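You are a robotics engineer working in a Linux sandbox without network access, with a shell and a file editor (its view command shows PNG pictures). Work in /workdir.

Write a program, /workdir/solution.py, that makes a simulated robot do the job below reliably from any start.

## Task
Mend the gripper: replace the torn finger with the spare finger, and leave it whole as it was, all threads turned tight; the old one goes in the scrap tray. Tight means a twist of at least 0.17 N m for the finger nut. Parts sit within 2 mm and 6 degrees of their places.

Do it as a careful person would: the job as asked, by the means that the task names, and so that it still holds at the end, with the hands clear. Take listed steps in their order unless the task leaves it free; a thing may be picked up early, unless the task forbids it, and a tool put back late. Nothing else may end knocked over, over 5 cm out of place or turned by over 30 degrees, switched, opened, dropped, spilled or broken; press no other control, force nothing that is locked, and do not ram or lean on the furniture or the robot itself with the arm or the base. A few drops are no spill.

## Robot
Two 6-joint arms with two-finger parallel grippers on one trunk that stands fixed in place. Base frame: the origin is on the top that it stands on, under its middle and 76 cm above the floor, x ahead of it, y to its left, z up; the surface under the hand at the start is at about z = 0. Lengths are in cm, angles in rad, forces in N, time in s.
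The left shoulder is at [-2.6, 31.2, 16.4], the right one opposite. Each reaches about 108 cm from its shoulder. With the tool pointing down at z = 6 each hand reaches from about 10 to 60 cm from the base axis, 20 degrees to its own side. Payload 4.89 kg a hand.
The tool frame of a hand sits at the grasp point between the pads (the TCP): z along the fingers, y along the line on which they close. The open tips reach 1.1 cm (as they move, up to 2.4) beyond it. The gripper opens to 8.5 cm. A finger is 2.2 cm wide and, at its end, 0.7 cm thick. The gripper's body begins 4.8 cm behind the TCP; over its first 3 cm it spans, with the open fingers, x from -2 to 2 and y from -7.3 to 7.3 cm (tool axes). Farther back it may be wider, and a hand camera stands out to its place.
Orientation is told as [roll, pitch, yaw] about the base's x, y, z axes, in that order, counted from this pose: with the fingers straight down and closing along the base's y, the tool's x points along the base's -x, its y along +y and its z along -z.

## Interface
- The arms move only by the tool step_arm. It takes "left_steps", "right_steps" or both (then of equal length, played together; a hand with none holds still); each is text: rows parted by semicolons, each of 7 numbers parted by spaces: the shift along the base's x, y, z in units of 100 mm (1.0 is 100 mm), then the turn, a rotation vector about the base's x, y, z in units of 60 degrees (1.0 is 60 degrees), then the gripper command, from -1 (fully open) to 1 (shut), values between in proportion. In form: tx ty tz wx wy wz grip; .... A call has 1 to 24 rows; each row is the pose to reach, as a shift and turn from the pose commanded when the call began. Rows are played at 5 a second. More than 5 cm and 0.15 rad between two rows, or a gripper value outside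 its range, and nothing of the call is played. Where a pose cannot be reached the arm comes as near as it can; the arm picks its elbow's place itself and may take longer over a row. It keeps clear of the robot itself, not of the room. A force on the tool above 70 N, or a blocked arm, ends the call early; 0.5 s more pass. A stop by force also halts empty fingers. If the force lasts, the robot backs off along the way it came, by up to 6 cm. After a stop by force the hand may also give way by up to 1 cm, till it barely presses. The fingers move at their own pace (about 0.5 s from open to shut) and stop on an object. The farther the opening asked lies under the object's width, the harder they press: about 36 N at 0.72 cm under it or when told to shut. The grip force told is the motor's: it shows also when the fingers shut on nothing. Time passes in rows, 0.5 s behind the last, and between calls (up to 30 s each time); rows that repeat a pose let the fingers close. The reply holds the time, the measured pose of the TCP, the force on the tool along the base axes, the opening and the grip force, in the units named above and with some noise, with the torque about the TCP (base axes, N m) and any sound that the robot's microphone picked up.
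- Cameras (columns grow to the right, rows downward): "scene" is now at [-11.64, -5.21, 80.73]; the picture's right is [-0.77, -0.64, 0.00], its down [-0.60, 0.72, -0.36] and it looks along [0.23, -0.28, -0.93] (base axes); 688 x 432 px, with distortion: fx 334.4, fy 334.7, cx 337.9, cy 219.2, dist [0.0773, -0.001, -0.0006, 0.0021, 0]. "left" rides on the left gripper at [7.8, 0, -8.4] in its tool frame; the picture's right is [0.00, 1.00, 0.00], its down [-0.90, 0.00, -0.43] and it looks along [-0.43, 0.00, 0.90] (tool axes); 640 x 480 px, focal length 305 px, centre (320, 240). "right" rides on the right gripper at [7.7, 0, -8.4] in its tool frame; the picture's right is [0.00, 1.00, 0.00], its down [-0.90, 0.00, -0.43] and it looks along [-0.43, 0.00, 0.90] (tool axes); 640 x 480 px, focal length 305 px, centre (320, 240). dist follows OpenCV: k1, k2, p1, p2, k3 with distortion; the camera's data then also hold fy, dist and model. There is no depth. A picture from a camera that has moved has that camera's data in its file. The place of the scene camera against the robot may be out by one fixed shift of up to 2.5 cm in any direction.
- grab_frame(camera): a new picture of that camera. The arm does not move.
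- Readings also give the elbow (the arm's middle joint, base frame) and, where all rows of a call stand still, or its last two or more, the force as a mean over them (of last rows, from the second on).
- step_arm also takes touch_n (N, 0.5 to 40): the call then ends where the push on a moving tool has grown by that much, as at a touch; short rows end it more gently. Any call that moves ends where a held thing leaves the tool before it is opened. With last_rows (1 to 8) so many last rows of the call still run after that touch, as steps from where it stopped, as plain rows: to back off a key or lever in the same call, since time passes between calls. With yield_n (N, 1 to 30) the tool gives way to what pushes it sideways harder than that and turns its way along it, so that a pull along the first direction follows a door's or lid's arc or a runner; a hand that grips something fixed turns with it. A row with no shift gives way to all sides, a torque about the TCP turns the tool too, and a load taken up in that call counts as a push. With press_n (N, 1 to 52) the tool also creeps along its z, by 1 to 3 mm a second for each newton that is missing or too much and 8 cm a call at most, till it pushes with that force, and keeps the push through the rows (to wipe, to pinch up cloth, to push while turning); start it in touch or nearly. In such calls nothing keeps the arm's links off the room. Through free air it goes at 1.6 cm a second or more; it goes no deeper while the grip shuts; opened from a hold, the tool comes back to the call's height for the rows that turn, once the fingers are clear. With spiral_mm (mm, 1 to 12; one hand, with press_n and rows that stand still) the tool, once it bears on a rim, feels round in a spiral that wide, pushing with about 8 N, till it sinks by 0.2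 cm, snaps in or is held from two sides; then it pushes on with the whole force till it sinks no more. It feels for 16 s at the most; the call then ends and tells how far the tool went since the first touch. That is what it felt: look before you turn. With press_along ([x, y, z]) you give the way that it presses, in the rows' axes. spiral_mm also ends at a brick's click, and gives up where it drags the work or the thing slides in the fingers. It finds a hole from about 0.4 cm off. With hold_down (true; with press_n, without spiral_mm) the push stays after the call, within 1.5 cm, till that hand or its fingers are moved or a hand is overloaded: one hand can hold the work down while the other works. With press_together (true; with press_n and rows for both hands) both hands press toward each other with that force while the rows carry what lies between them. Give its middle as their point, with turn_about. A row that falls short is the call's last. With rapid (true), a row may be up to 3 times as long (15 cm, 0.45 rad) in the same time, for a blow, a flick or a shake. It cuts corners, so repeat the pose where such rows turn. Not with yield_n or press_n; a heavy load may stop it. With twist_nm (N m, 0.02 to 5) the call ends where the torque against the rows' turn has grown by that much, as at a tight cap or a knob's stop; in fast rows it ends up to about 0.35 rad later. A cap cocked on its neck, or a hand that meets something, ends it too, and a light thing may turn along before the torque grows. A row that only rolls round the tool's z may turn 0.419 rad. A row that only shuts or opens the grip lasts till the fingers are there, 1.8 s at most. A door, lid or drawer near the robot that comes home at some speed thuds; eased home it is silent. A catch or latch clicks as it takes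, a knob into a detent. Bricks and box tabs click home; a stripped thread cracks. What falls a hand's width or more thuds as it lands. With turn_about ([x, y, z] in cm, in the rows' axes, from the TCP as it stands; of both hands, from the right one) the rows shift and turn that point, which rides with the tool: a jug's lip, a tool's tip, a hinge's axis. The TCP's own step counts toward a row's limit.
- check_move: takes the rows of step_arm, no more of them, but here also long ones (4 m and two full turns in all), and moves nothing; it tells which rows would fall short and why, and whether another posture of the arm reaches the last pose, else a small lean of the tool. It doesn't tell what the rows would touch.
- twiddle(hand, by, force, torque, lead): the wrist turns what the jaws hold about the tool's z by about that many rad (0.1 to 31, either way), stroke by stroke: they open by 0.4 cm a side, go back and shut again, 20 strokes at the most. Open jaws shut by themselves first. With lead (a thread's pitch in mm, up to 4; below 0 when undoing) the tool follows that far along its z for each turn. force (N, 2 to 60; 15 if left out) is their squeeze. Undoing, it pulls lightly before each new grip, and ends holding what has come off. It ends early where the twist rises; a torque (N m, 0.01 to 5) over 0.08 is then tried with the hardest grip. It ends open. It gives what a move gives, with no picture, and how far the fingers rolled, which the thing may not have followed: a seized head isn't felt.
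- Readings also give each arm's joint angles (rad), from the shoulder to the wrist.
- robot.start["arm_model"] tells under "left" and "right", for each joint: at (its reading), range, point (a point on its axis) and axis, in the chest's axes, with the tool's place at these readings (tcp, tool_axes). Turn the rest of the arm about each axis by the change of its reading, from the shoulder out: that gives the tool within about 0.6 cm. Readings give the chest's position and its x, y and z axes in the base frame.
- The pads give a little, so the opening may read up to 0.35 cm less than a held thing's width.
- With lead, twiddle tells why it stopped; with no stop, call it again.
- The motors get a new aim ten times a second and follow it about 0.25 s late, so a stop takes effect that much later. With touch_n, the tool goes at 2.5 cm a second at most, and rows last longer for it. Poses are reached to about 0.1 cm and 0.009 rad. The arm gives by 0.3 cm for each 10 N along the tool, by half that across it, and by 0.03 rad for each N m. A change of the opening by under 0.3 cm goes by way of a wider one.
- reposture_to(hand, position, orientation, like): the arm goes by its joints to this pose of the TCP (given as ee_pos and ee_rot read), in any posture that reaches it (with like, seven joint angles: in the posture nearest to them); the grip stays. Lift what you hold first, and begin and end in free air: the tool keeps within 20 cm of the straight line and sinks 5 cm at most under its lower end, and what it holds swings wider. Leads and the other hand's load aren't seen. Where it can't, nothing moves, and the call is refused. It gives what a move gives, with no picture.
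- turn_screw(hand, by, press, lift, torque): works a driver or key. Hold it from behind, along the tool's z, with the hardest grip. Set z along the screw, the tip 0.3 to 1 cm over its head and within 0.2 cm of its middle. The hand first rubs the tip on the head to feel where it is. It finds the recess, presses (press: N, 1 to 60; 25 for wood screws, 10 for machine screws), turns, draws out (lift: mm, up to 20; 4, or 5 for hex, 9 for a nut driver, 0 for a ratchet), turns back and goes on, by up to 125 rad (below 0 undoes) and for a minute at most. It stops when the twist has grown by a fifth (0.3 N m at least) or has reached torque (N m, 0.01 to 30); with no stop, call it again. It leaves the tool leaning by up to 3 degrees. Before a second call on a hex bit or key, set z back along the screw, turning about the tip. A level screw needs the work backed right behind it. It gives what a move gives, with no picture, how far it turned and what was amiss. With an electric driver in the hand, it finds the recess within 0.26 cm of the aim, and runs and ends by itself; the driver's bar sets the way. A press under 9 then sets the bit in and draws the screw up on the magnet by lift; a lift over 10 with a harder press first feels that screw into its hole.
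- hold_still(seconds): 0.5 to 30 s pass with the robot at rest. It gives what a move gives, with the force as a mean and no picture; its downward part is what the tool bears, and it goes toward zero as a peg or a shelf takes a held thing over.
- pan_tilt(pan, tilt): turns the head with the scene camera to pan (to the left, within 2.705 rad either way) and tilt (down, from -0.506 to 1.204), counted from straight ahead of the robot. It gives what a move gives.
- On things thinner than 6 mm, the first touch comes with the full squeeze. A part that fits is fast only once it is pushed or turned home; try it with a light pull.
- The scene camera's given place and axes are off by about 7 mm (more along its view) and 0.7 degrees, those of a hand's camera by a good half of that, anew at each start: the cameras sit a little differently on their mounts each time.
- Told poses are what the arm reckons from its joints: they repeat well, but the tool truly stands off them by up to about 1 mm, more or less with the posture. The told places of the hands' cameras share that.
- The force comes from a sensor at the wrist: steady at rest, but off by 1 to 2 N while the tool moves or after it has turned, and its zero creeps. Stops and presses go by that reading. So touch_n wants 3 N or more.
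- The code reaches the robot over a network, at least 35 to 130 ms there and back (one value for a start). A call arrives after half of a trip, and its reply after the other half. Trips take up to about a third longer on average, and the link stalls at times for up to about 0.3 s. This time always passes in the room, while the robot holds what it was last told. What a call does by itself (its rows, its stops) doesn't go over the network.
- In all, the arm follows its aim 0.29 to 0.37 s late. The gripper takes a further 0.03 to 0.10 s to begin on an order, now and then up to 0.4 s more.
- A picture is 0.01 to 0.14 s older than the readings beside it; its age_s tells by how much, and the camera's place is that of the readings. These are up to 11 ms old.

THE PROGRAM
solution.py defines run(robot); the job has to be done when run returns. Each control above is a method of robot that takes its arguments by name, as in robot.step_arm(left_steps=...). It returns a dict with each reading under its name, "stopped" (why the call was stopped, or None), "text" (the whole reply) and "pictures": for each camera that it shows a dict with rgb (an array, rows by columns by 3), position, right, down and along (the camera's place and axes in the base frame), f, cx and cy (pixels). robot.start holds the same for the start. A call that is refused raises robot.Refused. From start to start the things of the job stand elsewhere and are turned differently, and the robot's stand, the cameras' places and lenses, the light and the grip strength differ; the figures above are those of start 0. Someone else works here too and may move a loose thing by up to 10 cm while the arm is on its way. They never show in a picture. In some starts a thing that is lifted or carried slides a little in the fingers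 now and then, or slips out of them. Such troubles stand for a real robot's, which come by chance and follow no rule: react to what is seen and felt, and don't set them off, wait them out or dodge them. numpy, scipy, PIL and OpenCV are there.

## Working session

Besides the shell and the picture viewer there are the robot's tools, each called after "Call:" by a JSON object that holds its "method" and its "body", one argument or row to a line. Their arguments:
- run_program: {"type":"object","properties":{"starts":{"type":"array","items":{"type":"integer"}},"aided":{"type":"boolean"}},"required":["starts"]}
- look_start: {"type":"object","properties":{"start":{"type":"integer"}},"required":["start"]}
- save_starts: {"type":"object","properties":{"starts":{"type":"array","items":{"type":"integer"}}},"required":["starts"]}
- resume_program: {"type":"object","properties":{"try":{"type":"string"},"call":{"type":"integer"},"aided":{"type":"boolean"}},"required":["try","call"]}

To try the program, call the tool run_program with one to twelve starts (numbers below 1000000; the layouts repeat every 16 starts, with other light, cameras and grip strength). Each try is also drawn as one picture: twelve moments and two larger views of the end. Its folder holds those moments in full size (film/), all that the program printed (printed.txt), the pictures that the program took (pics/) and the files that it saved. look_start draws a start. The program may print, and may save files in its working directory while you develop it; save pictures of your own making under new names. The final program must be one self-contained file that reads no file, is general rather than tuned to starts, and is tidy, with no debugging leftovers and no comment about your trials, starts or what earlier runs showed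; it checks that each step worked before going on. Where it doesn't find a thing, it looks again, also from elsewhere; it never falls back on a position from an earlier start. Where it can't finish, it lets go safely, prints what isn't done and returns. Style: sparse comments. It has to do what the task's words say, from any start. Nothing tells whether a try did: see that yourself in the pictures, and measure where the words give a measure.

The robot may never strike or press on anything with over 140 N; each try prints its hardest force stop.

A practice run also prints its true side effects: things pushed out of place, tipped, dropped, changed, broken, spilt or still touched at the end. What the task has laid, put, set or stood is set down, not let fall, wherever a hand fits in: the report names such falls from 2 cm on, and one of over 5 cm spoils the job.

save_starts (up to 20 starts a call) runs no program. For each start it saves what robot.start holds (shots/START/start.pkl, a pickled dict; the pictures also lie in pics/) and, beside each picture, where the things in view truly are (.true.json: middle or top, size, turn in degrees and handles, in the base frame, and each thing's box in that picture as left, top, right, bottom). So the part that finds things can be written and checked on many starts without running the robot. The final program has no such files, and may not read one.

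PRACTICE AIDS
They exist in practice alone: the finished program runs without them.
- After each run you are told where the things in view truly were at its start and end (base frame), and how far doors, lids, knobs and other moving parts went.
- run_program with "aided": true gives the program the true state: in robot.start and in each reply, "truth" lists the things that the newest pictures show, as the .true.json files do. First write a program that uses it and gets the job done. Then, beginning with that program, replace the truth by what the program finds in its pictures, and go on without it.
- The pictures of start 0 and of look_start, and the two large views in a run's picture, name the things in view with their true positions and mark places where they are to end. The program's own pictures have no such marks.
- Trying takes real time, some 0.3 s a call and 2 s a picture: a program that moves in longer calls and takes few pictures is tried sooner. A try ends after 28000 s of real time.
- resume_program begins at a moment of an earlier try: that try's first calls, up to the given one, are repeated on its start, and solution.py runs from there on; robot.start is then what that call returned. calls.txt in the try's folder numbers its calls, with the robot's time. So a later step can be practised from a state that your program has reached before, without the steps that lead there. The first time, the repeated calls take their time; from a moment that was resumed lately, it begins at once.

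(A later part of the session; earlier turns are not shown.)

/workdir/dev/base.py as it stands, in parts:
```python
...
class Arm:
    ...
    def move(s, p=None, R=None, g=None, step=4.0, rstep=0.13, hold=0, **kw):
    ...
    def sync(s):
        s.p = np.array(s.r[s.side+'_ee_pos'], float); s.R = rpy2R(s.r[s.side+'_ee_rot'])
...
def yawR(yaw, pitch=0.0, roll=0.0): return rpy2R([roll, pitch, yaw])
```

Call:
{"method": "run_program", "body": {
  "starts": [1],
  "aided": true
}}

```text
start 1: the program ran to its end; ended at 11 s after 16 calls; force stops 0; side effects: none; picture: runs/003_start1/film.png
truly, at the start (base frame, cm): gripper finger middle [14.0, -6.9, 9.0], turned 90.0 degrees; spare finger middle [12.9, -27.4, 2.4], turned 162.0 degrees; finger nut middle [14.0, -4.9, 9.0], turned -90.0 degrees; finger nut middle [14.0, -17.1, 9.0], turned -90.0 degrees; torn finger middle [14.0, -15.1, 9.0], turned -90.0 degrees; scrap top [12.8, 7.5, 0.4], turned -90.0 degrees; yellow jar lid middle [51.2, 0.6, 8.5], turned -90.0 degrees; flux remover bottle middle [28.0, -48.0, 11.2], turned 110.0 degrees; preheater dial middle [47.3, -45.5, 2.7], turned to 0.0 degrees (shut 0.0, open 180.0); washer jar middle [51.2, 0.6, 4.8], turned -90.0 degrees; sticky note pad middle [41.0, 6.1, 0.9], turned -70.0 degrees; steel washer middle [51.1, 0.5, 1.5], turned -30.0 degrees; yellow pencil middle [46.4, 7.4, 0.4], turned -92.0 degrees; circuit board middle [39.0, -40.0, 0.7], turned -94.0 degrees; driver bit middle [42.9, 10.2, 0.3], turned -88.0 degrees; small screwdriver middle [36.3, 10.6, 0.7], turned -53.0 degrees
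truly, at the end (base frame, cm): gripper finger middle [14.0, -6.9, 9.0], turned 90.0 degrees; spare finger middle [12.9, -27.4, 2.4], turned 162.0 degrees; finger nut middle [14.0, -4.9, 9.0], turned -90.0 degrees; finger nut middle [14.0, -17.1, 9.0], turned -90.0 degrees; torn finger middle [14.0, -15.1, 9.0], turned -90.0 degrees; scrap top [12.8, 7.5, 0.4], turned -90.0 degrees; marker pen middle [26.0, -15.0, 0.9], turned -78.0 degrees; eraser middle [25.0, -2.0, 0.6], turned -110.0 degrees; sponge middle [27.0, -32.0, 1.6]; scrap tray middle [12.8, 7.5, 1.4], turned -90.0 degrees; aa battery middle [45.0, -14.8, 0.7], turned 0.0 degrees; circuit board middle [39.0, -29.0, 0.7], turned -84.0 degrees; sticky note pad middle [41.0, 6.1, 0.9], turned -70.0 degrees; flux remover bottle middle [28.0, -48.0, 11.2], turned 110.0 degrees; preheater dial middle [47.3, -45.5, 2.7], turned to 0.0 degrees (shut 0.0, open 180.0); small screwdriver middle [36.3, 10.6, 0.7], turned -53.0 degrees
truly, parts that move: preheater dial turns from 0 (shut) to 180 (open) degrees: 0 at the start, 0 to 0 on the way, 0 at the end
27.0, -32.0, 1.6], 'corners': [[30.6, -36.0, 0.3], [29.3, -27.1, 0.3], [23.4, -28.0, 1.7], [24.7, -36.9, 2.9]], 'top_z': 3.2}, {'name': 'scrap tray', 'centre': [12.8, 7.5, 1.4], 'size': [12.0, 10.0, 2.8], 'yaw': -90.0, 'tilt': 0, 'foot_top_z': [0.0, 2.8]}, {'name': 'aa battery', 'centre': [45.0, -14.8, 0.7], 'size': [5.0, 1.4, 1.5], 'yaw': 0.0, 'tilt': 13, 'foot_top_z': [-0.2, 1.6]}, {'name': 'aa battery', 'centre': [44.6, -18.2, 0.7], 'size': [5.0, 1.4, 1.5], 'yaw': 5.0, 'tilt': 13, 'foot_top_z': [-0.2, 1.6]}, {'name': 'aa battery', 'centre': [44.3, -21.2, 0.7], 'size': [5.0, 1.4, 1.5], 'yaw': 10.0, 'tilt': 13, 'foot_top_z': [-0.2, 1.6]}, {'name': 'circuit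 board', 'centre': [39.0, -29.0, 0.7], 'size': [8.0, 5.6, 1.4], 'yaw': -84.0, 'tilt': 0, 'foot_top_z': [0.0, 1.4]}, {'name': 'sticky note pad', 'centre': [41.0, 6.1, 0.9], 'size': [7.6, 7.6, 0.7], 'yaw': -70.0, 'tilt': 6, 'foot_top_z': [0.0, 1.8]}, {'name': 'flux remover bottle', 'centre': [28.0, -48.0, 11.2], 'size': [9.9, 5.2, 22.5], 'yaw': 110.0, 'tilt': 0, 'foot_top_z': [0.0, 22.5]}], 'pictures': {}}
time: 10.5
left_ee_pos: [20.42, -12.01, 19.44]
left_ee_rot: [0.0, 0.002, 1.991]
left_wrist_force: [1.2, -0.3, -0.6]
left_moment: [-0.01, 0.27, 0.05]
left_finger_gap: 8.51
left_grasp_force: 0.1
left_joint angles: [1.068, 0.185, 0.0, 1.766, 1.951, 1.571, 3.058]
left_elbow: [9.2, 34.79, 58.21]
left hand out of reach, approached as far as the arm can: row 4 (row 4: joint 6 at its end (1 is at the shoulder); short by 0.4 cm and 0.087 rad)
right_ee_pos: [44.78, -65.76, 30.26]
right_ee_rot: [-0.002, 0.0, 0.0]
right_wrist_force: [0.1, 0.7, 0.3]
right_moment: [-0.08, -0.01, -0.01]
right_finger_gap: 8.51
right_grasp_force: 0.0
right_joint angles: [-0.848, -0.131, 0.0, 1.806, 1.676, 1.571, -0.848]
right_elbow: [2.81, -37.39, 58.49]
left joints allow a turn about the tool's z of: [6.109, 0.0]
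chest position: [0.0, 0.02, 16.41]
chest axes: [[1.0, 0.0, 0.0], [0.0, 1.0, 0.0], [0.0, 0.0, 1.0]]
head pan, tilt: [-0.515, 1.201]
['stopped', 'text', 'time', 'left_ee_pos', 'left_ee_rot', 'left_wrist_force', 'left_moment', 'left_finger_gap', 'left_grasp_force', 'left_joint angles', 'left_elbow', 'left hand out of reach, approached as far as the arm can', 'right_ee_pos', 'right_ee_rot', 'right_wrist_force', 'right_moment', 'right_finger_gap', 'right_grasp_force', 'right_joint angles', 'right_elbow', "left joints allow a turn about the tool's z of", 'chest position', 'chest axes', 'head pan, tilt', 'truth', 'pictures'] []
taken
```

```bash
cd /workdir/runs/003_start1; ls -R . | head -60; cat calls.txt | cut -c1-200; grep -v "^right\|chest\|head" printed.txt | cut -c1-400 | head -90
```

```text
.:
calls.txt
film
film.png
pics
printed.txt
solution.py

./film:
00_0s.png
01_0s.png
02_5s.png
03_5s.png
04_5s.png
05_10s.png
06_10s.png
07_11s.png
08_11s.png
09_11s.png
10_11s.png
11_11s.png

./pics:
000_left.json
000_left.png
000_right.json
000_right.png
000_scene.json
000_scene.png
003_left.json
003_left.png
006_left.json
006_left.png
010_left.json
010_left.png
013_left.json
013_left.png
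017_left.json
017_left.png
018_scene.json
018_scene.png
1 0.1 s check_move
2 2.0 s step_arm
3 2.1 s grab_frame
4 2.3 s check_move
5 3.8 s step_arm
6 3.9 s grab_frame
7 4.0 s check_move
8 5.2 s step_arm
9 5.3 s grab_frame
10 5.4 s check_move
11 8.7 s step_arm
12 8.9 s grab_frame
13 9.0 s check_move
14 10.5 s step_arm
15 10.6 s grab_frame
16 10.8 s grab_frame
CHECK [22, -12, 30] {'stopped': None, 'text': 'every row is in reach', 'every row is in reach': '', 'truth': [{'name': 'gripper finger', 'centre': [14.0, -6.9, 9.0], 'size': [5.9, 1.8, 4.8], 'yaw': 90.0, 'tilt': 0, 'foot_top_z': [6.6, 11.5]}, {'name': 'spare finger', 'centre': [12.9, -27.4, 2.4], 'size': [5.9, 1.8, 4.8], 'yaw': 162.0, 'tilt': 0, 'foot_top_z': [0.0, 4.9]}, {'name': 'finger nut', 'c
time: 2.0
left_ee_pos: [21.94, -11.94, 30.01]
left_ee_rot: [0.002, -0.004, 0.0]
left_wrist_force: [0.2, -0.4, 0.1]
left_moment: [0.05, 0.03, 0.0]
left_finger_gap: 8.51
left_grasp_force: 0.0
left_joint angles: [1.044, 0.134, 0.0, 1.546, 1.681, 1.574, 1.044]
left_elbow: [8.28, 36.72, 58.51]
left joints allow a turn about the tool's z of: [4.014, -1.92]
taken
CHECK [15, -12, 20] {'stopped': None, 'text': 'every row is in reach', 'every row is in reach': '', 'truth': [{'name': 'gripper finger', 'centre': [14.0, -6.9, 9.0], 'size': [5.9, 1.8, 4.8], 'yaw': 90.0, 'tilt': 0, 'foot_top_z': [6.6, 11.5]}, {'name': 'spare finger', 'centre': [12.9, -27.4, 2.4], 'size': [5.9, 1.8, 4.8], 'yaw': 162.0, 'tilt': 0, 'foot_top_z': [0.0, 4.9]}, {'name': 'finger nut', 'c
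time: 3.8
left_ee_pos: [14.96, -11.98, 20.01]
left_ee_rot: [0.0, -0.002, -0.001]
left_wrist_force: [-0.1, -0.5, 0.2]
left_moment: [0.06, 0.01, 0.02]
left_finger_gap: 8.51
left_grasp_force: 0.0
left_joint angles: [1.159, 0.154, 0.0, 1.787, 1.941, 1.573, 1.159]
left_elbow: [7.98, 35.7, 58.4]
left joints allow a turn about the tool's z of: [4.189, -1.745]
taken
CHECK [15, -15, 15] {'stopped': None, 'text': 'every row is in reach', 'every row is in reach': '', 'truth': [{'name': 'gripper finger', 'centre': [14.0, -6.9, 9.0], 'size': [5.9, 1.8, 4.8], 'yaw': 90.0, 'tilt': 0, 'foot_top_z': [6.6, 11.5]}, {'name': 'spare finger', 'centre': [12.9, -27.4, 2.4], 'size': [5.9, 1.8, 4.8], 'yaw': 162.0, 'tilt': 0, 'foot_top_z': [0.0, 4.9]}, {'name': 'finger nut', 'c
time: 5.2
left_ee_pos: [14.96, -15.05, 14.98]
left_ee_rot: [0.001, 0.0, -0.002]
left_wrist_force: [0.3, 0.0, 0.0]
left_moment: [-0.01, 0.07, 0.02]
left_finger_gap: 8.51
left_grasp_force: 0.1
left_joint angles: [1.182, 0.272, 0.0, 1.778, 2.049, 1.573, 1.18]
left_elbow: [9.72, 31.09, 57.31]
left joints allow a turn about the tool's z of: [4.189, -1.222]
taken
CHECK [22, -12, 20] {'stopped': None, 'text': 'every row is in reach', 'every row is in reach': '', 'truth': [{'name': 'gripper finger', 'centre': [14.0, -6.9, 9.0], 'size': [5.9, 1.8, 4.8], 'yaw': 90.0, 'tilt': 0, 'foot_top_z': [6.6, 11.5]}, {'name': 'spare finger', 'centre': [12.9, -27.4, 2.4], 'size': [5.9, 1.8, 4.8], 'yaw': 162.0, 'tilt': 0, 'foot_top_z': [0.0, 4.9]}, {'name': 'finger nut', 'c
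time: 8.7
left_ee_pos: [21.98, -12.04, 20.03]
left_ee_rot: [0.002, 0.003, 1.569]
left_wrist_force: [0.3, -0.2, -0.8]
left_moment: [-0.04, 0.12, 0.03]
left_finger_gap: 8.51
left_grasp_force: 0.1
left_joint angles: [1.042, 0.19, 0.0, 1.744, 1.936, 1.569, 2.611]
left_elbow: [9.51, 34.7, 58.09]
left joints allow a turn about the tool's z of: [5.585, -0.349]
taken
CHECK [16, -12, 18] {'stopped': None, 'text': 'left hand would fall short: row 1 (row 1: joint 6 at its end (1 is at the shoulder); short by 4.7 cm and 1.117 rad; another posture of the arm reaches the last pose)', 'left hand would fall short': 'row 1 (row 1: joint 6 at its end (1 is at the shoulder); short by 4.7 cm and 1.117 rad; another posture of the arm reaches the last pose)', 'truth': [{'na
time: 10.5
left_ee_pos: [20.42, -12.01, 19.44]
left_ee_rot: [0.0, 0.002, 1.991]
left_wrist_force: [1.2, -0.3, -0.6]
left_moment: [-0.01, 0.27, 0.05]
left_finger_gap: 8.51
left_grasp_force: 0.1
left_joint angles: [1.068, 0.185, 0.0, 1.766, 1.951, 1.571, 3.058]
left_elbow: [9.2, 34.79, 58.21]
left hand out of reach, approached as far as the arm can: row 4 (row 4: joint 6 at its end (1 is at the shoulder); short by 0.4 cm and 0.087 rad)
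left joints allow a turn about the tool's z of: [6.109, 0.0]
taken
```

View /workdir/runs/003_start1/film.png

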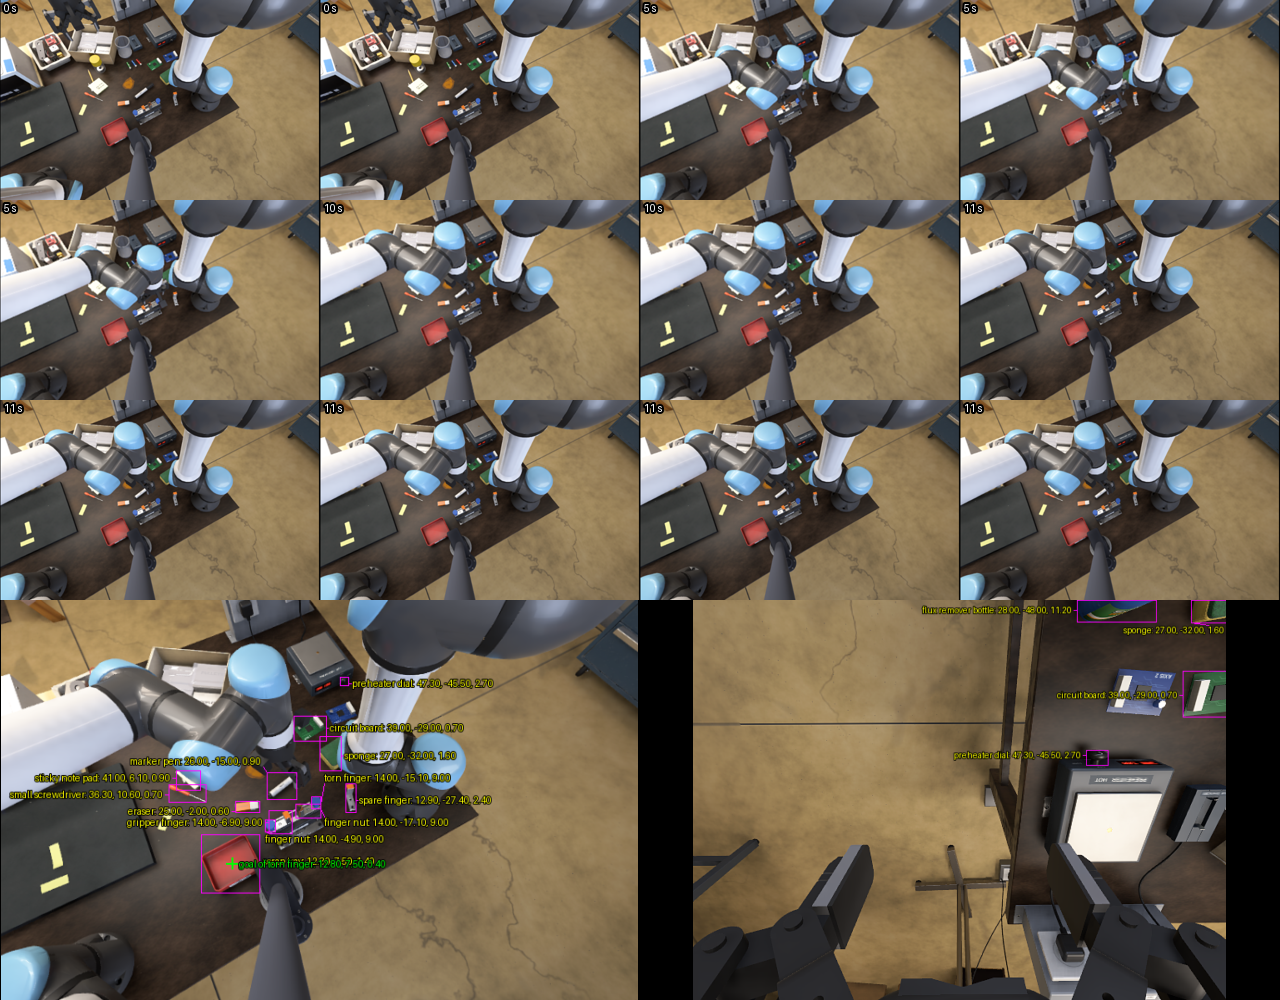

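```bash
cd /workdir; cat > dev/mont.py <<'EOF'
import sys,cv2,numpy as np
out=sys.argv[1]; cols=int(sys.argv[2]); sc=float(sys.argv[3])
ims=[]
for f in sys.argv[4:]:
    if ':' in f:
        n,b=f.split(':'); x0,y0,x1,y1=map(int,b.split(',')); im=cv2.imread(n)[y0:y1,x0:x1]
    else: n=f; im=cv2.imread(f)
    im=cv2.resize(im,None,fx=sc,fy=sc,interpolation=cv2.INTER_CUBIC if sc>1 else cv2.INTER_AREA)
    cv2.putText(im,'/'.join(n.split('/')[-3::2])[:-4],(3,14),0,0.45,(0,255,0),1)
    ims.append(im)
H=max(i.shape[0] for i in ims); W=max(i.shape[1] for i in ims)
ims=[cv2.copyMakeBorder(i,0,H-i.shape[0],0,W-i.shape[1],0) for i in ims]
while len(ims)%cols: ims.append(np.zeros_like(ims[0]))
cv2.imwrite(out,np.vstack([np.hstack(ims[i:i+cols]) for i in range(0,len(ims),cols)]))
EOF
R=runs/003_start1/pics; python3 dev/mont.py pics/a.png 2 1 $R/003_left.png $R/006_left.png $R/010_left.png $R/013_left.png; python3 dev/mont.py pics/b.png 1 3 $R/010_left.png:250,60,640,300
```

```text
(no output)
```

View /workdir/pics/a.png

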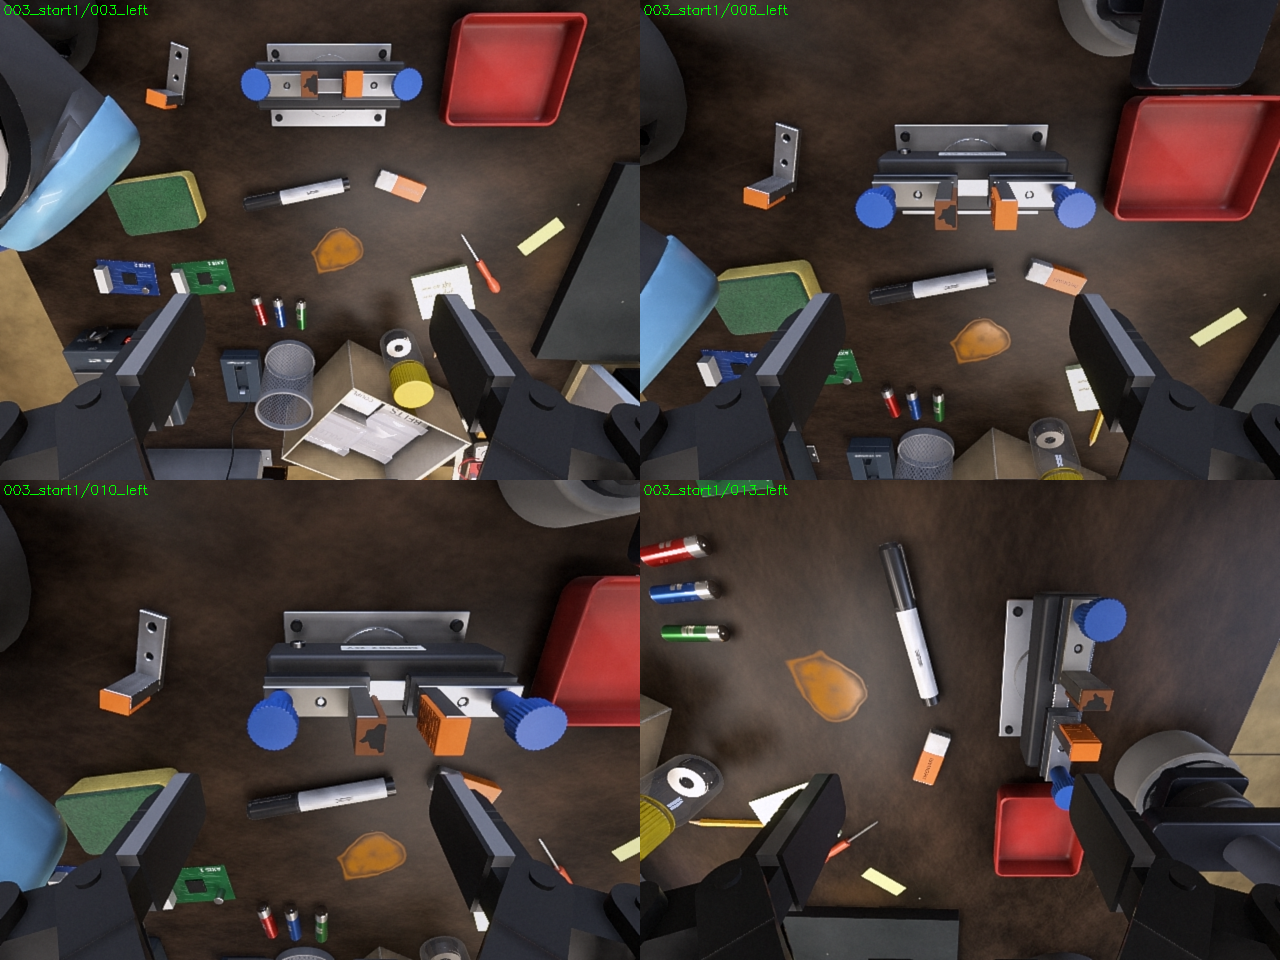

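View /workdir/pics/b.png

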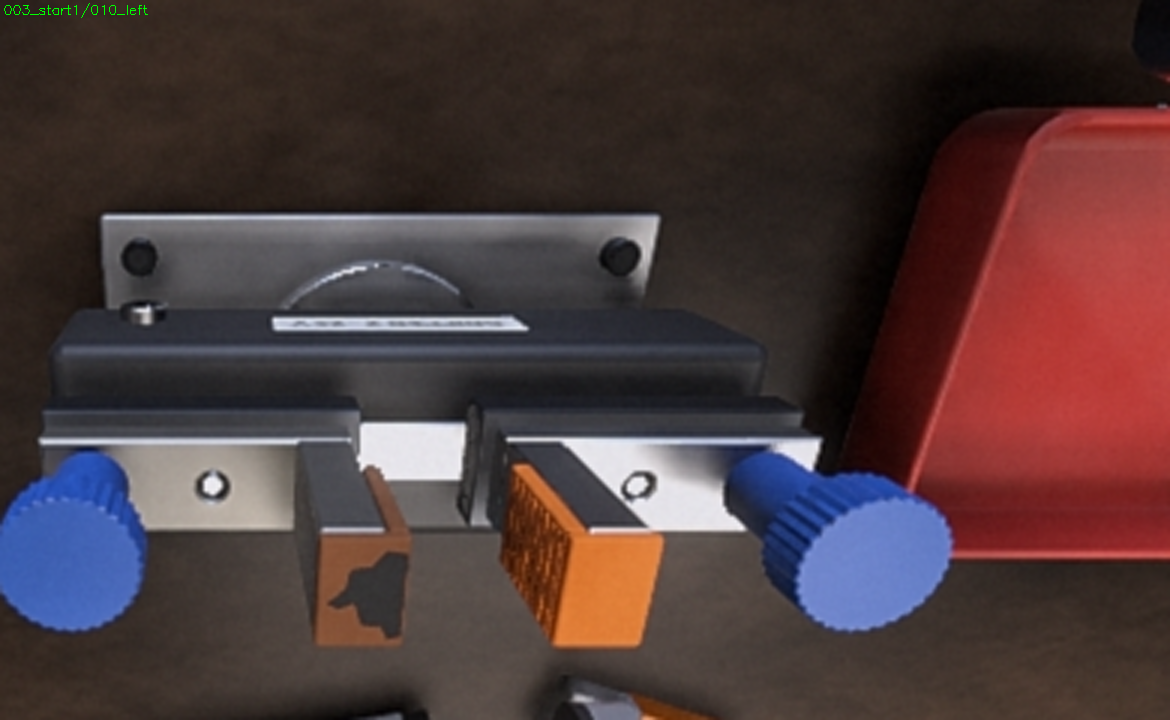

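```bash
cd /workdir; cat >> dev/base.py <<'EOF'
def brief(r, side='left'):
    keep = [l for l in r['text'].split('\n') if not l.startswith(('chest','head', 'left' if side=='right' else 'right'))]
    print(' | '.join(keep).replace(side+'_',''), 'STOP:', r['stopped'])
def park(robot, Rr):
    ax = np.array([6.0, -42.0])
    v = Rr.p[:2]-ax; a0 = np.arctan2(v[1], v[0]); r0 = np.hypot(*v)
    j1 = robot.start['right_joint angles'][0]
    def at(j, r, z):
        a = j+np.arcsin(13.3/r); return [ax[0]+r*np.cos(a), ax[1]+r*np.sin(a), z]
    Rr.move(at(j1, r0, 50), yawR(0))
    for r in np.linspace(r0, 24, 4)[1:]:
        Rr.move(at(j1, r, 50))
    brief(Rr.r,'right')
    for j in np.linspace(j1, 2.4, 7)[1:]:
        Rr.move(at(j, 24, 50), yawR(j-j1)); 
    brief(Rr.r,'right')
EOF
cat dev/base.py > solution.py; cat >> solution.py <<'EOF'
def run(robot):
    L = Arm(robot, 'left'); Rr = Arm(robot, 'right')
    park(robot, Rr)
    robot.grab_frame(camera='scene')
    def go(p, R, pic=True, **k):
        r = L.move(p, R, **k); brief(r)
        if pic: robot.grab_frame(camera='left')
    go([22, -12, 30], yawR(0))
    go([14, -17.1, 16], yawR(0), hold=2)
    go([14, -17.1, 16], yawR(-np.pi/2), hold=2)
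    go([14, -17.1, 16], yawR(-np.pi), hold=2)
    go([14, -17.1, 16], yawR(np.pi/2-2*np.pi+1.0), hold=2)
    go([14, -17.1, 16], yawR(-np.pi/2), pic=False)
    go([14, -17.1, 16], yawR(0), pic=False)
    go([14, -17.1, 16], yawR(np.pi/2), g=0.1, hold=2)
    go([14, -17.1, 10.8], yawR(np.pi/2), hold=3, step=1)
    robot.grab_frame(camera='scene')
    go([14, -17.1, 10.8], yawR(np.pi/2), g=1, hold=5)
    r = robot.twiddle(hand='left', by=-6, force=30, torque=0.5, lead=-1.0); brief(r)
    robot.grab_frame(camera='left')
EOF
```

```text
(no output)
```

Call:
{"method": "run_program", "body": {
  "starts": [1],
  "aided": true
}}

```text
start 1: the program ran to its end; ended at 79 s after 32 calls; force stops 0; side effects: none; picture: runs/004_start1/film.png
truly, at the start (base frame, cm): gripper finger middle [14.0, -6.9, 9.0], turned 90.0 degrees; spare finger middle [12.9, -27.4, 2.4], turned 162.0 degrees; finger nut middle [14.0, -4.9, 9.0], turned -90.0 degrees; finger nut middle [14.0, -17.1, 9.0], turned -90.0 degrees; torn finger middle [14.0, -15.1, 9.0], turned -90.0 degrees; scrap top [12.8, 7.5, 0.4], turned -90.0 degrees; yellow jar lid middle [51.2, 0.6, 8.5], turned -90.0 degrees; flux remover bottle middle [28.0, -48.0, 11.2], turned 110.0 degrees; preheater dial middle [47.3, -45.5, 2.7], turned to 0.0 degrees (shut 0.0, open 180.0); washer jar middle [51.2, 0.6, 4.8], turned -90.0 degrees; sticky note pad middle [41.0, 6.1, 0.9], turned -70.0 degrees; steel washer middle [51.1, 0.5, 1.5], turned -30.0 degrees; yellow pencil middle [46.4, 7.4, 0.4], turned -92.0 degrees; circuit board middle [39.0, -40.0, 0.7], turned -94.0 degrees; driver bit middle [42.9, 10.2, 0.3], turned -88.0 degrees; small screwdriver middle [36.3, 10.6, 0.7], turned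 -53.0 degrees
truly, at the end (base frame, cm): gripper finger middle [14.0, -6.9, 9.0], turned 90.0 degrees; spare finger middle [12.9, -27.4, 2.4], turned 162.0 degrees; finger nut middle [14.0, -4.9, 9.0], turned -90.0 degrees; finger nut middle [14.0, -17.1, 9.1], turned -106.0 degrees; torn finger middle [14.0, -15.1, 9.0], turned -90.0 degrees; scrap top [12.8, 7.5, 0.4], turned -90.0 degrees; marker pen middle [26.0, -15.0, 0.9], turned -78.0 degrees; eraser middle [25.0, -2.0, 0.6], turned -110.0 degrees; sponge middle [27.0, -32.0, 1.6]; scrap tray middle [12.8, 7.5, 1.4], turned -90.0 degrees; aa battery middle [44.3, -21.2, 0.7], turned 10.0 degrees; aa battery middle [44.6, -18.2, 0.7], turned 5.0 degrees; aa battery middle [45.0, -14.8, 0.7], turned 0.0 degrees; flux remover bottle middle [28.0, -48.0, 11.2], turned 110.0 degrees; circuit board middle [39.0, -40.0, 0.7], turned -94.0 degrees; sticky note pad middle [41.0, 6.1, 0.9], turned -70.0 degrees
truly, parts that move: preheater dial turns from 0 (shut) to 180 (open) degrees: 0 at the start, 0 to 0 on the way, 0 at the end; flux remover bottle trigger turns from 0 (shut) to 20 (open) degrees: -0 at the start, -0 to -0 on the way, -0 at the end
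004, 2.573] | wrist_force: [-0.8, -0.5, 1.2] | mean force: [-0.87, -0.15, 1.19] | moment: [0.11, -0.23, -0.04] | finger_gap: 8.51 | grasp_force: 0.0 | joint angles: [1.21, 0.305, 0.0, 1.705, 2.007, 1.573, -2.499] | elbow: [9.9, 29.79, 56.9] | left joints allow a turn about the tool's z of: [0.524, -5.411] STOP: None
time: 34.2 | ee_pos: [13.98, -17.09, 16.02] | ee_rot: [-0.002, -0.002, -1.572] | wrist_force: [-0.7, 0.0, 0.8] | moment: [0.04, -0.17, -0.03] | finger_gap: 8.51 | grasp_force: 0.0 | joint angles: [1.208, 0.302, 0.0, 1.712, 2.014, 1.567, -0.363] | elbow: [9.8, 29.89, 57.0] | left joints allow a turn about the tool's z of: [2.618, -3.316] STOP: None
time: 37.6 | ee_pos: [13.98, -17.09, 16.01] | ee_rot: [0.0, -0.002, 0.002] | wrist_force: [-0.1, -0.5, 0.0] | moment: [0.06, 0.0, 0.0] | finger_gap: 8.51 | grasp_force: 0.0 | joint angles: [1.211, 0.302, 0.0, 1.71, 2.016, 1.573, 1.213] | elbow: [9.8, 29.89, 57.0] | left joints allow a turn about the tool's z of: [4.189, -1.745] STOP: None
time: 41.3 | ee_pos: [13.99, -17.11, 15.99] | ee_rot: [0.0, -0.002, 1.569] | wrist_force: [1.1, -0.3, -0.6] | mean force: [0.68, -0.43, -0.6] | moment: [-0.01, 0.24, 0.03] | finger_gap: 3.89 | grasp_force: 0.0 | joint angles: [1.21, 0.304, 0.0, 1.707, 2.009, 1.571, 2.779] | elbow: [9.79, 29.78, 56.9] | left joints allow a turn about the tool's z of: [5.76, -0.175] STOP: None
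time: 43.9 | ee_pos: [13.99, -17.09, 10.78] | ee_rot: [0.0, -0.002, 1.567] | wrist_force: [1.2, -0.5, -0.7] | mean force: [0.84, -0.42, -0.53] | moment: [0.01, 0.25, 0.04] | finger_gap: 3.89 | grasp_force: 0.0 | joint angles: [1.21, 0.365, 0.0, 1.775, 2.136, 1.571, 2.777] | elbow: [10.7, 27.61, 56.09] | left joints allow a turn about the tool's z of: [5.76, -0.175] STOP: None
time: 46.3 | ee_pos: [13.97, -17.1, 10.8] | ee_rot: [0.002, -0.002, 1.567] | wrist_force: [-0.4, -0.4, 0.2] | mean force: [-0.13, -0.43, 0.01] | moment: [0.0, 0.25, 0.03] | finger_gap: 2.29 | grasp_force: 27.7 | joint angles: [1.21, 0.365, 0.0, 1.775, 2.136, 1.571, 2.779] | elbow: [10.7, 27.61, 56.09] | left joints allow a turn about the tool's z of: [5.76, -0.175] STOP: None
time: 78.5 | ee_pos: [13.95, -17.15, 10.9] | ee_rot: [-0.002, -0.005, 1.281] | wrist_force: [0.7, -0.1, -0.4] | mean force: [0.65, -0.14, -0.57] | moment: [-0.02, 0.17, 0.03] | finger_gap: 3.4 | grasp_force: 0.1 | joint angles: [1.213, 0.365, 0.0, 1.772, 2.131, 1.576, 2.494] | elbow: [10.7, 27.61, 56.09] | fingers rolled: -6.004 | strokes: 3 STOP: None
```

```bash
cd /workdir; head -5 runs/004_start1/printed.txt; cat runs/004_start1/calls.txt | tr '\n' ';'; R=runs/004_start1/pics; ls $R | grep png | tr '\n' ' '; python3 dev/mont.py pics/a.png 3 0.8 $(ls $R/*_left.png | tail -8) $(ls $R/*scene.png | tail -1)
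```

```text
time: 5.2 | ee_pos: [29.19, -48.17, 50.02] | ee_rot: [-0.004, -0.002, 0.0] | wrist_force: [0.2, 0.8, -0.1] | moment: [-0.08, 0.0, 0.01] | finger_gap: 8.51 | grasp_force: 0.0 | joint angles: [-0.852, -0.564, 0.0, 1.543, 0.983, 1.571, -0.852] | elbow: [-8.4, -24.49, 52.29] | right joints allow a turn about the tool's z of: [3.84, -2.094] STOP: None
time: 15.8 | ee_pos: [-17.74, -38.34, 49.95] | ee_rot: [-0.002, 0.0, -3.035] | wrist_force: [0.8, -2.0, -1.2] | moment: [0.2, -0.1, -0.04] | finger_gap: 8.51 | grasp_force: 0.1 | joint angles: [2.4, -0.562, 0.0, 1.543, 0.983, 1.573, -0.85] | elbow: [22.21, -57.79, 52.41] | right joints allow a turn about the tool's z of: [3.84, -2.094] STOP: None
time: 17.8 | ee_pos: [21.94, -12.02, 30.03] | ee_rot: [0.002, -0.003, 0.0] | wrist_force: [0.2, -0.3, -0.1] | moment: [0.05, 0.05, 0.02] | finger_gap: 8.51 | grasp_force: 0.1 | joint angles: [1.045, 0.136, 0.0, 1.545, 1.681, 1.574, 1.044] | elbow: [8.29, 36.72, 58.5] | left joints allow a turn about the tool's z of: [4.014, -1.92] STOP: None
time: 20.0 | ee_pos: [14.0, -17.09, 15.99] | ee_rot: [0.0, 0.0, -0.002] | wrist_force: [0.1, -0.2, 0.1] | mean force: [-0.01, -0.74, -0.27] | moment: [0.04, 0.02, 0.02] | finger_gap: 8.51 | grasp_force: 0.3 | joint angles: [1.21, 0.302, 0.0, 1.71, 2.014, 1.571, 1.208] | elbow: [9.79, 29.9, 57.0] | left joints allow a turn about the tool's z of: [4.189, -1.745] STOP: None
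time: 23.9 | ee_pos: [14.0, -17.08, 15.98] | ee_rot: [-0.004, -0.002, -1.571] | wrist_force: [-0.5, -0.1, 0.6] | mean force: [-0.57, -0.25, 0.65] | moment: [0.06, -0.15, -0.02] | finger_gap: 8.51 | grasp_force: 0.0 | joint angles: [1.208, 0.302, 0.0, 1.71, 2.014, 1.567, -0.363] | elbow: [9.79, 29.9, 57.0] | left joints allow a turn about the tool's z of: [2.618, -3.316] STOP: None
1 1.7 s step_arm;2 2.8 s step_arm;3 3.9 s step_arm;4 5.2 s step_arm;5 7.0 s step_arm;6 8.7 s step_arm;7 10.4 s step_arm;8 12.1 s step_arm;9 14.0 s step_arm;10 15.8 s step_arm;11 15.9 s grab_frame;12 17.8 s step_arm;13 17.9 s grab_frame;14 20.0 s step_arm;15 20.2 s grab_frame;16 23.9 s step_arm;17 24.0 s grab_frame;18 27.8 s step_arm;19 27.9 s grab_frame;20 30.0 s step_arm;21 30.1 s grab_frame;22 34.2 s step_arm;23 37.6 s step_arm;24 41.3 s step_arm;25 41.4 s grab_frame;26 43.9 s step_arm;27 44.1 s grab_frame;28 44.2 s grab_frame;29 46.3 s step_arm;30 46.5 s grab_frame;31 78.5 s twiddle;32 78.6 s grab_frame;000_left.png 000_right.png 000_scene.png 014_scene.png 016_left.png 018_left.png 021_left.png 023_left.png 026_left.png 031_left.png 034_left.png 035_scene.png 037_left.png 040_left.png 
```

View /workdir/pics/a.png

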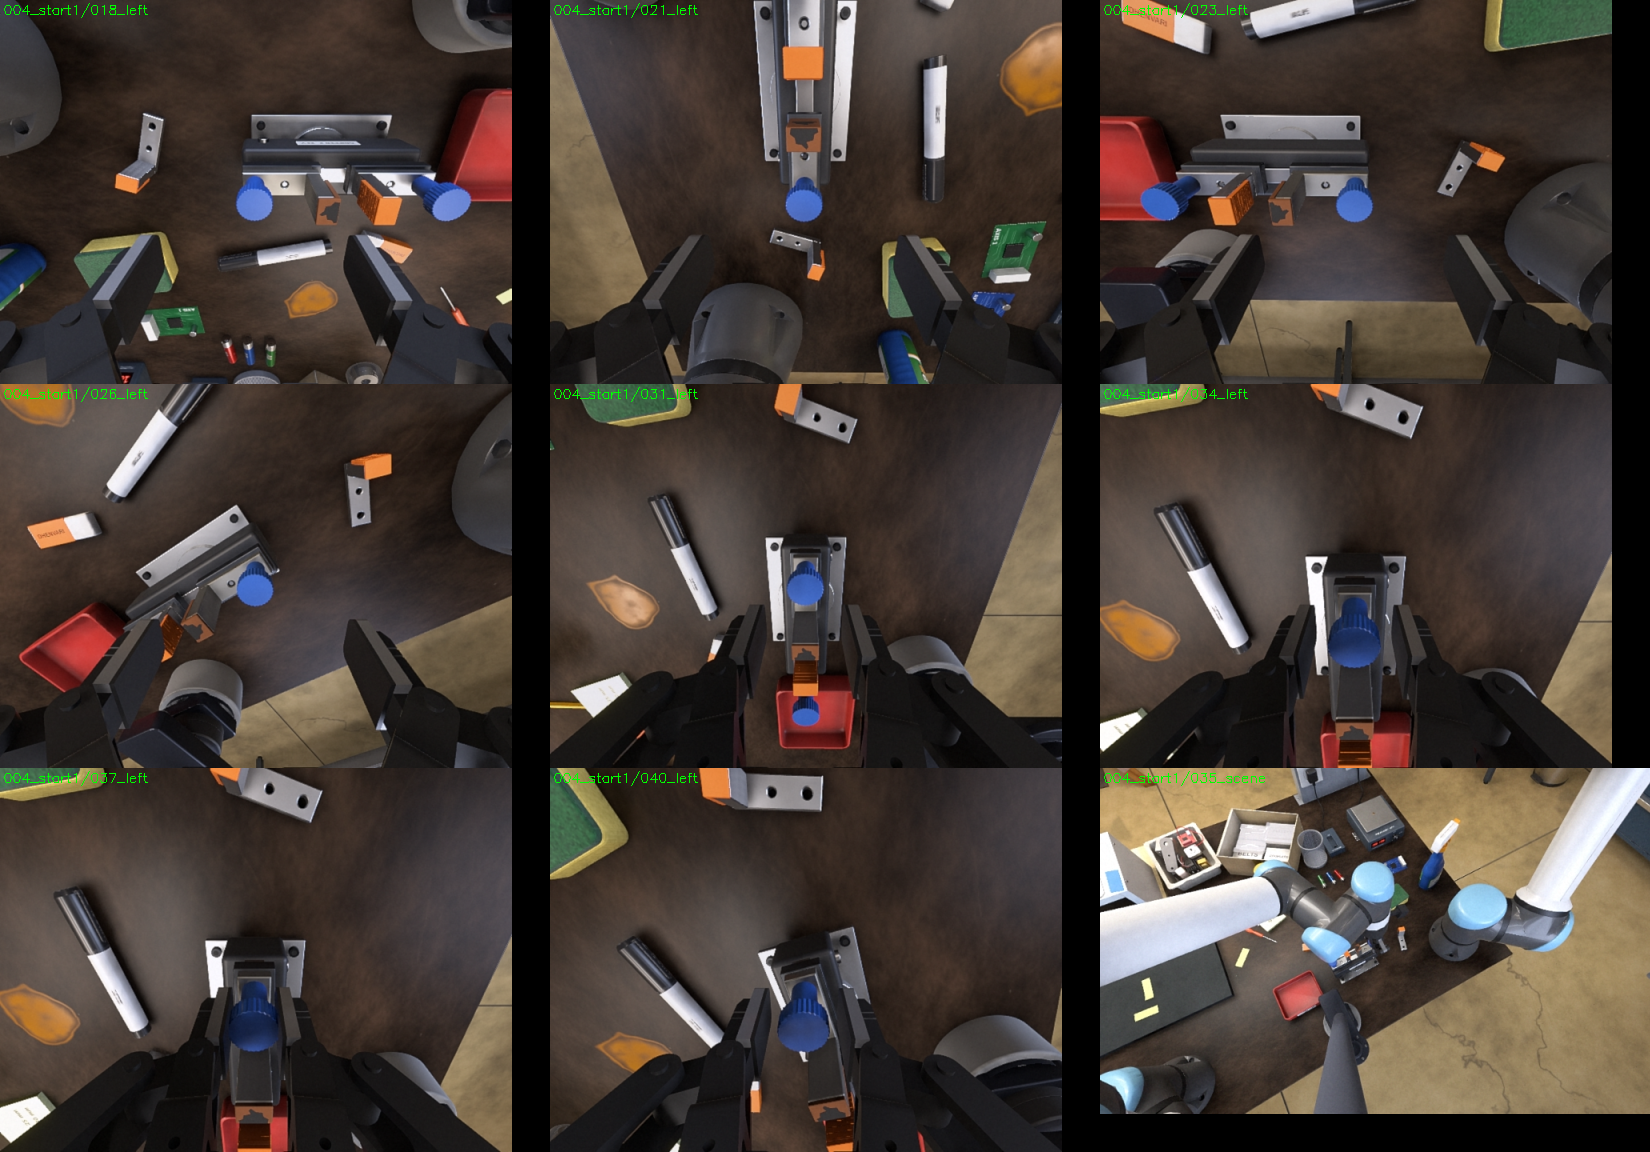

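```bash
cd /workdir; cat dev/base.py > solution.py; cat >> solution.py <<'EOF'
def tr(r, names=('finger nut','torn finger','spare finger')):
    for t in r.get('truth', []):
        if t['name'] in names: print('   T', t['name'], t['centre'], t['yaw'], t['tilt'], t['foot_top_z'])
def run(robot):
    L = Arm(robot, 'left'); L.g = 0.2
    def go(p, R, pic=True, **k):
        r = L.move(p, R, **k); brief(r)
        if pic: tr(robot.grab_frame(camera='left'))
    for i in range(6):
        r = robot.twiddle(hand='left', by=-20, force=20, torque=0.5, lead=-1.0); brief(r); print(list(r.keys()))
        tr(robot.grab_frame(camera='left'))
        if r['left_grasp_force'] > 3: break
    L.r = r; L.sync(); L.g = 1
    go(L.p+[0,0,3], L.R, step=0.5)
    go(L.p+[0,0,2], yawR(0), step=0.5)
    go([17, -17.1, 15], yawR(0))
EOF
```

```text
(no output)
```

Call:
{"method": "resume_program", "body": {
  "try": "004_start1",
  "call": 32,
  "aided": true
}}

```text
start 1: the program ran to its end; ended at 247 s after 12 calls; force stops 0; side effects: gr nut2 is still touched; picture: runs/005_start1/film.png
truly, at the start (base frame, cm): gripper finger middle [14.0, -6.9, 9.0], turned 90.0 degrees; spare finger middle [12.9, -27.4, 2.4], turned 162.0 degrees; finger nut middle [14.0, -4.9, 9.0], turned -90.0 degrees; finger nut middle [14.0, -17.1, 9.0], turned -90.0 degrees; torn finger middle [14.0, -15.1, 9.0], turned -90.0 degrees; scrap top [12.8, 7.5, 0.4], turned -90.0 degrees; yellow jar lid middle [51.2, 0.6, 8.5], turned -90.0 degrees; flux remover bottle middle [28.0, -48.0, 11.2], turned 110.0 degrees; preheater dial middle [47.3, -45.5, 2.7], turned to 0.0 degrees (shut 0.0, open 180.0); washer jar middle [51.2, 0.6, 4.8], turned -90.0 degrees; sticky note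 pad middle [41.0, 6.1, 0.9], turned -70.0 degrees; steel washer middle [51.1, 0.5, 1.5], turned -30.0 degrees; yellow pencil middle [46.4, 7.4, 0.4], turned -92.0 degrees; circuit board middle [39.0, -40.0, 0.7], turned -94.0 degrees; driver bit middle [42.9, 10.2, 0.3], turned -88.0 degrees; small screwdriver middle [36.3, 10.6, 0.7], turned -53.0 degrees
truly, at the end (base frame, cm): gripper finger middle [14.0, -6.9, 9.0], turned 90.0 degrees; spare finger middle [12.9, -27.4, 2.4], turned 162.0 degrees; finger nut middle [14.0, -4.9, 9.0], turned -90.0 degrees; finger nut middle [17.0, -17.0, 13.2], turned -1.0 degrees; torn finger middle [14.0, -15.1, 9.0], turned -90.0 degrees; scrap top [12.8, 7.5, 0.4], turned -90.0 degrees; marker pen middle [26.0, -15.0, 0.9], turned -78.0 degrees; eraser middle [25.0, -2.0, 0.6], turned -110.0 degrees; sponge middle [27.0, -32.0, 1.6]; scrap tray middle [12.8, 7.5, 1.4], turned -90.0 degrees; aa battery middle [44.3, -21.2, 0.7], turned 10.0 degrees; aa battery middle [44.6, -18.2, 0.7], turned 5.0 degrees; aa battery middle [45.0, -14.8, 0.7], turned 0.0 degrees; flux remover bottle middle [28.0, -48.0, 11.2], turned 110.0 degrees; circuit board middle [39.0, -40.0, 0.7], turned -94.0 degrees; flux remover bottle trigger middle [29.0, -50.9, 18.0], turned to -0.0 degrees (shut 0.0, open 20.0)
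truly, parts that move: preheater dial turns from 0 (shut) to 180 (open) degrees: 0 at the start, 0 to 0 on the way, 0 at the end; flux remover bottle trigger turns from 0 (shut) to 20 (open) degrees: -0 at the start, -0 to -0 on the way, -0 at the end
9, 28.31, 56.38] | fingers rolled: -3.142 | strokes: 2 | stopped: it has come off its thread and is still held STOP: it has come off its thread and is still held
['stopped', 'text', 'time', 'left_ee_pos', 'left_ee_rot', 'left_wrist_force', 'left_moment', 'left_finger_gap', 'left_grasp_force', 'left_joint angles', 'left_elbow', 'right_ee_pos', 'right_ee_rot', 'right_wrist_force', 'right_moment', 'right_finger_gap', 'right_grasp_force', 'right_joint angles', 'right_elbow', 'chest position', 'chest axes', 'head pan, tilt', 'fingers rolled', 'strokes', 'truth', 'pictures']
   T spare finger [12.9, -27.4, 2.4] 162.0 0 [0.0, 4.9]
   T finger nut [14.0, -4.9, 9.0] -90.0 0 [7.4, 10.6]
   T finger nut [14.0, -17.1, 10.1] 82.0 1 [8.5, 11.7]
   T torn finger [14.0, -15.1, 9.0] -90.0 0 [6.6, 11.5]
time: 242.6 | ee_pos: [13.98, -17.01, 14.84] | ee_rot: [0.003, 0.009, 1.449] | wrist_force: [0.6, -0.2, -0.6] | moment: [-0.01, 0.16, 0.02] | finger_gap: 2.29 | grasp_force: 27.7 | joint angles: [1.206, 0.311, 0.0, 1.735, 2.051, 1.564, 2.656] | elbow: [9.99, 29.6, 56.88] | left joints allow a turn about the tool's z of: [5.585, -0.349] STOP: None
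   T spare finger [12.9, -27.4, 2.4] 162.0 0 [0.0, 4.9]
   T finger nut [14.0, -4.9, 9.0] -90.0 0 [7.4, 10.6]
   T finger nut [14.0, -17.1, 13.1] 82.0 1 [11.5, 14.7]
   T torn finger [14.0, -15.1, 9.0] -90.0 0 [6.6, 11.5]
time: 245.8 | ee_pos: [13.94, -17.02, 16.8] | ee_rot: [0.0, 0.004, 0.002] | wrist_force: [0.1, -0.4, -0.6] | moment: [0.05, 0.02, -0.01] | finger_gap: 2.29 | grasp_force: 28.0 | joint angles: [1.208, 0.293, 0.0, 1.7, 1.991, 1.567, 1.21] | elbow: [9.7, 30.28, 57.11] | left joints allow a turn about the tool's z of: [4.189, -1.745] STOP: None
   T spare finger [12.9, -27.4, 2.4] 162.0 0 [0.0, 4.9]
   T finger nut [14.0, -4.9, 9.0] -90.0 0 [7.4, 10.6]
   T finger nut [13.9, -17.0, 15.1] -1.0 1 [13.5, 16.7]
   T torn finger [14.0, -15.1, 9.0] -90.0 0 [6.6, 11.5]
time: 246.9 | ee_pos: [17.06, -17.06, 14.99] | ee_rot: [0.0, 0.005, 0.004] | wrist_force: [-0.6, -0.5, 0.0] | moment: [0.07, -0.08, 0.01] | finger_gap: 2.29 | grasp_force: 28.4 | joint angles: [1.159, 0.323, 0.0, 1.71, 2.032, 1.567, 1.162] | elbow: [10.8, 29.3, 56.7] | left joints allow a turn about the tool's z of: [4.189, -1.745] STOP: None
   T spare finger [12.9, -27.4, 2.4] 162.0 0 [0.0, 4.9]
   T finger nut [14.0, -4.9, 9.0] -90.0 0 [7.4, 10.6]
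   T finger nut [17.0, -17.0, 13.2] -1.0 1 [11.6, 14.9]
   T torn finger [14.0, -15.1, 9.0] -90.0 0 [6.6, 11.5]
```

```bash
cd /workdir; grep -v "^\['stopped" runs/005_start1/printed.txt | head -16; cat runs/005_start1/calls.txt | tail -14 | tr '\n' ';'; R=runs/005_start1/pics; ls $R | grep png | tr '\n' ' '; python3 dev/mont.py pics/a.png 2 2.5 $(for f in $(ls $R/*_left.png | tail -4); do echo $f:180,150,500,400; done)
```

```text
time: 150.0 | ee_pos: [13.99, -17.1, 11.09] | ee_rot: [0.014, -0.004, 1.456] | wrist_force: [0.3, -0.3, -0.7] | mean force: [0.33, -0.34, -0.7] | moment: [0.0, 0.13, 0.02] | finger_gap: 3.4 | grasp_force: 0.0 | joint angles: [1.206, 0.361, 0.0, 1.768, 2.119, 1.56, 2.662] | elbow: [10.69, 27.69, 56.18] | fingers rolled: -15.882 | strokes: 6 STOP: None
   T spare finger [12.9, -27.4, 2.4] 162.0 0 [0.0, 4.9]
   T finger nut [14.0, -4.9, 9.0] -90.0 0 [7.4, 10.6]
   T finger nut [14.0, -17.1, 9.3] 84.0 0 [7.7, 10.9]
   T torn finger [14.0, -15.1, 9.0] -90.0 0 [6.6, 11.5]
time: 223.1 | ee_pos: [13.96, -17.11, 11.31] | ee_rot: [0.005, 0.007, 1.451] | wrist_force: [0.5, -0.4, -0.1] | mean force: [0.76, -0.25, -0.32] | moment: [0.03, 0.16, 0.02] | finger_gap: 3.4 | grasp_force: 0.1 | joint angles: [1.206, 0.354, 0.0, 1.777, 2.135, 1.562, 2.658] | elbow: [10.57, 28.0, 56.3] | fingers rolled: -15.708 | strokes: 6 STOP: None
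   T spare finger [12.9, -27.4, 2.4] 162.0 0 [0.0, 4.9]
   T finger nut [14.0, -4.9, 9.0] -90.0 0 [7.4, 10.6]
   T finger nut [14.0, -17.1, 9.6] -98.0 0 [8.0, 11.2]
   T torn finger [14.0, -15.1, 9.0] -90.0 0 [6.6, 11.5]
time: 240.5 | ee_pos: [13.97, -17.03, 11.82] | ee_rot: [0.003, 0.009, 1.449] | wrist_force: [0.8, -0.4, -0.9] | moment: [0.03, 0.21, 0.02] | finger_gap: 2.29 | grasp_force: 27.7 | joint angles: [1.206, 0.346, 0.0, 1.773, 2.124, 1.564, 2.656] | elbow: [10.49, 28.31, 56.38] | fingers rolled: -3.142 | strokes: 2 | stopped: it has come off its thread and is still held STOP: it has come off its thread and is still held
   T spare finger [12.9, -27.4, 2.4] 162.0 0 [0.0, 4.9]
   T finger nut [14.0, -4.9, 9.0] -90.0 0 [7.4, 10.6]
   T finger nut [14.0, -17.1, 10.1] 82.0 1 [8.5, 11.7]
   T torn finger [14.0, -15.1, 9.0] -90.0 0 [6.6, 11.5]
time: 242.6 | ee_pos: [13.98, -17.01, 14.84] | ee_rot: [0.003, 0.009, 1.449] | wrist_force: [0.6, -0.2, -0.6] | moment: [-0.01, 0.16, 0.02] | finger_gap: 2.29 | grasp_force: 27.7 | joint angles: [1.206, 0.311, 0.0, 1.735, 2.051, 1.564, 2.656] | elbow: [9.99, 29.6, 56.88] | left joints allow a turn about the tool's z of: [5.585, -0.349] STOP: None
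31 78.5 s twiddle;32 78.6 s grab_frame;33 150.0 s twiddle;34 150.2 s grab_frame;35 223.1 s twiddle;36 223.3 s grab_frame;37 240.5 s twiddle;38 240.6 s grab_frame;39 242.6 s step_arm;40 242.7 s grab_frame;41 245.8 s step_arm;42 245.9 s grab_frame;43 246.9 s step_arm;44 247.0 s grab_frame;041_left.png 044_left.png 047_left.png 050_left.png 052_left.png 054_left.png 056_left.png 
```

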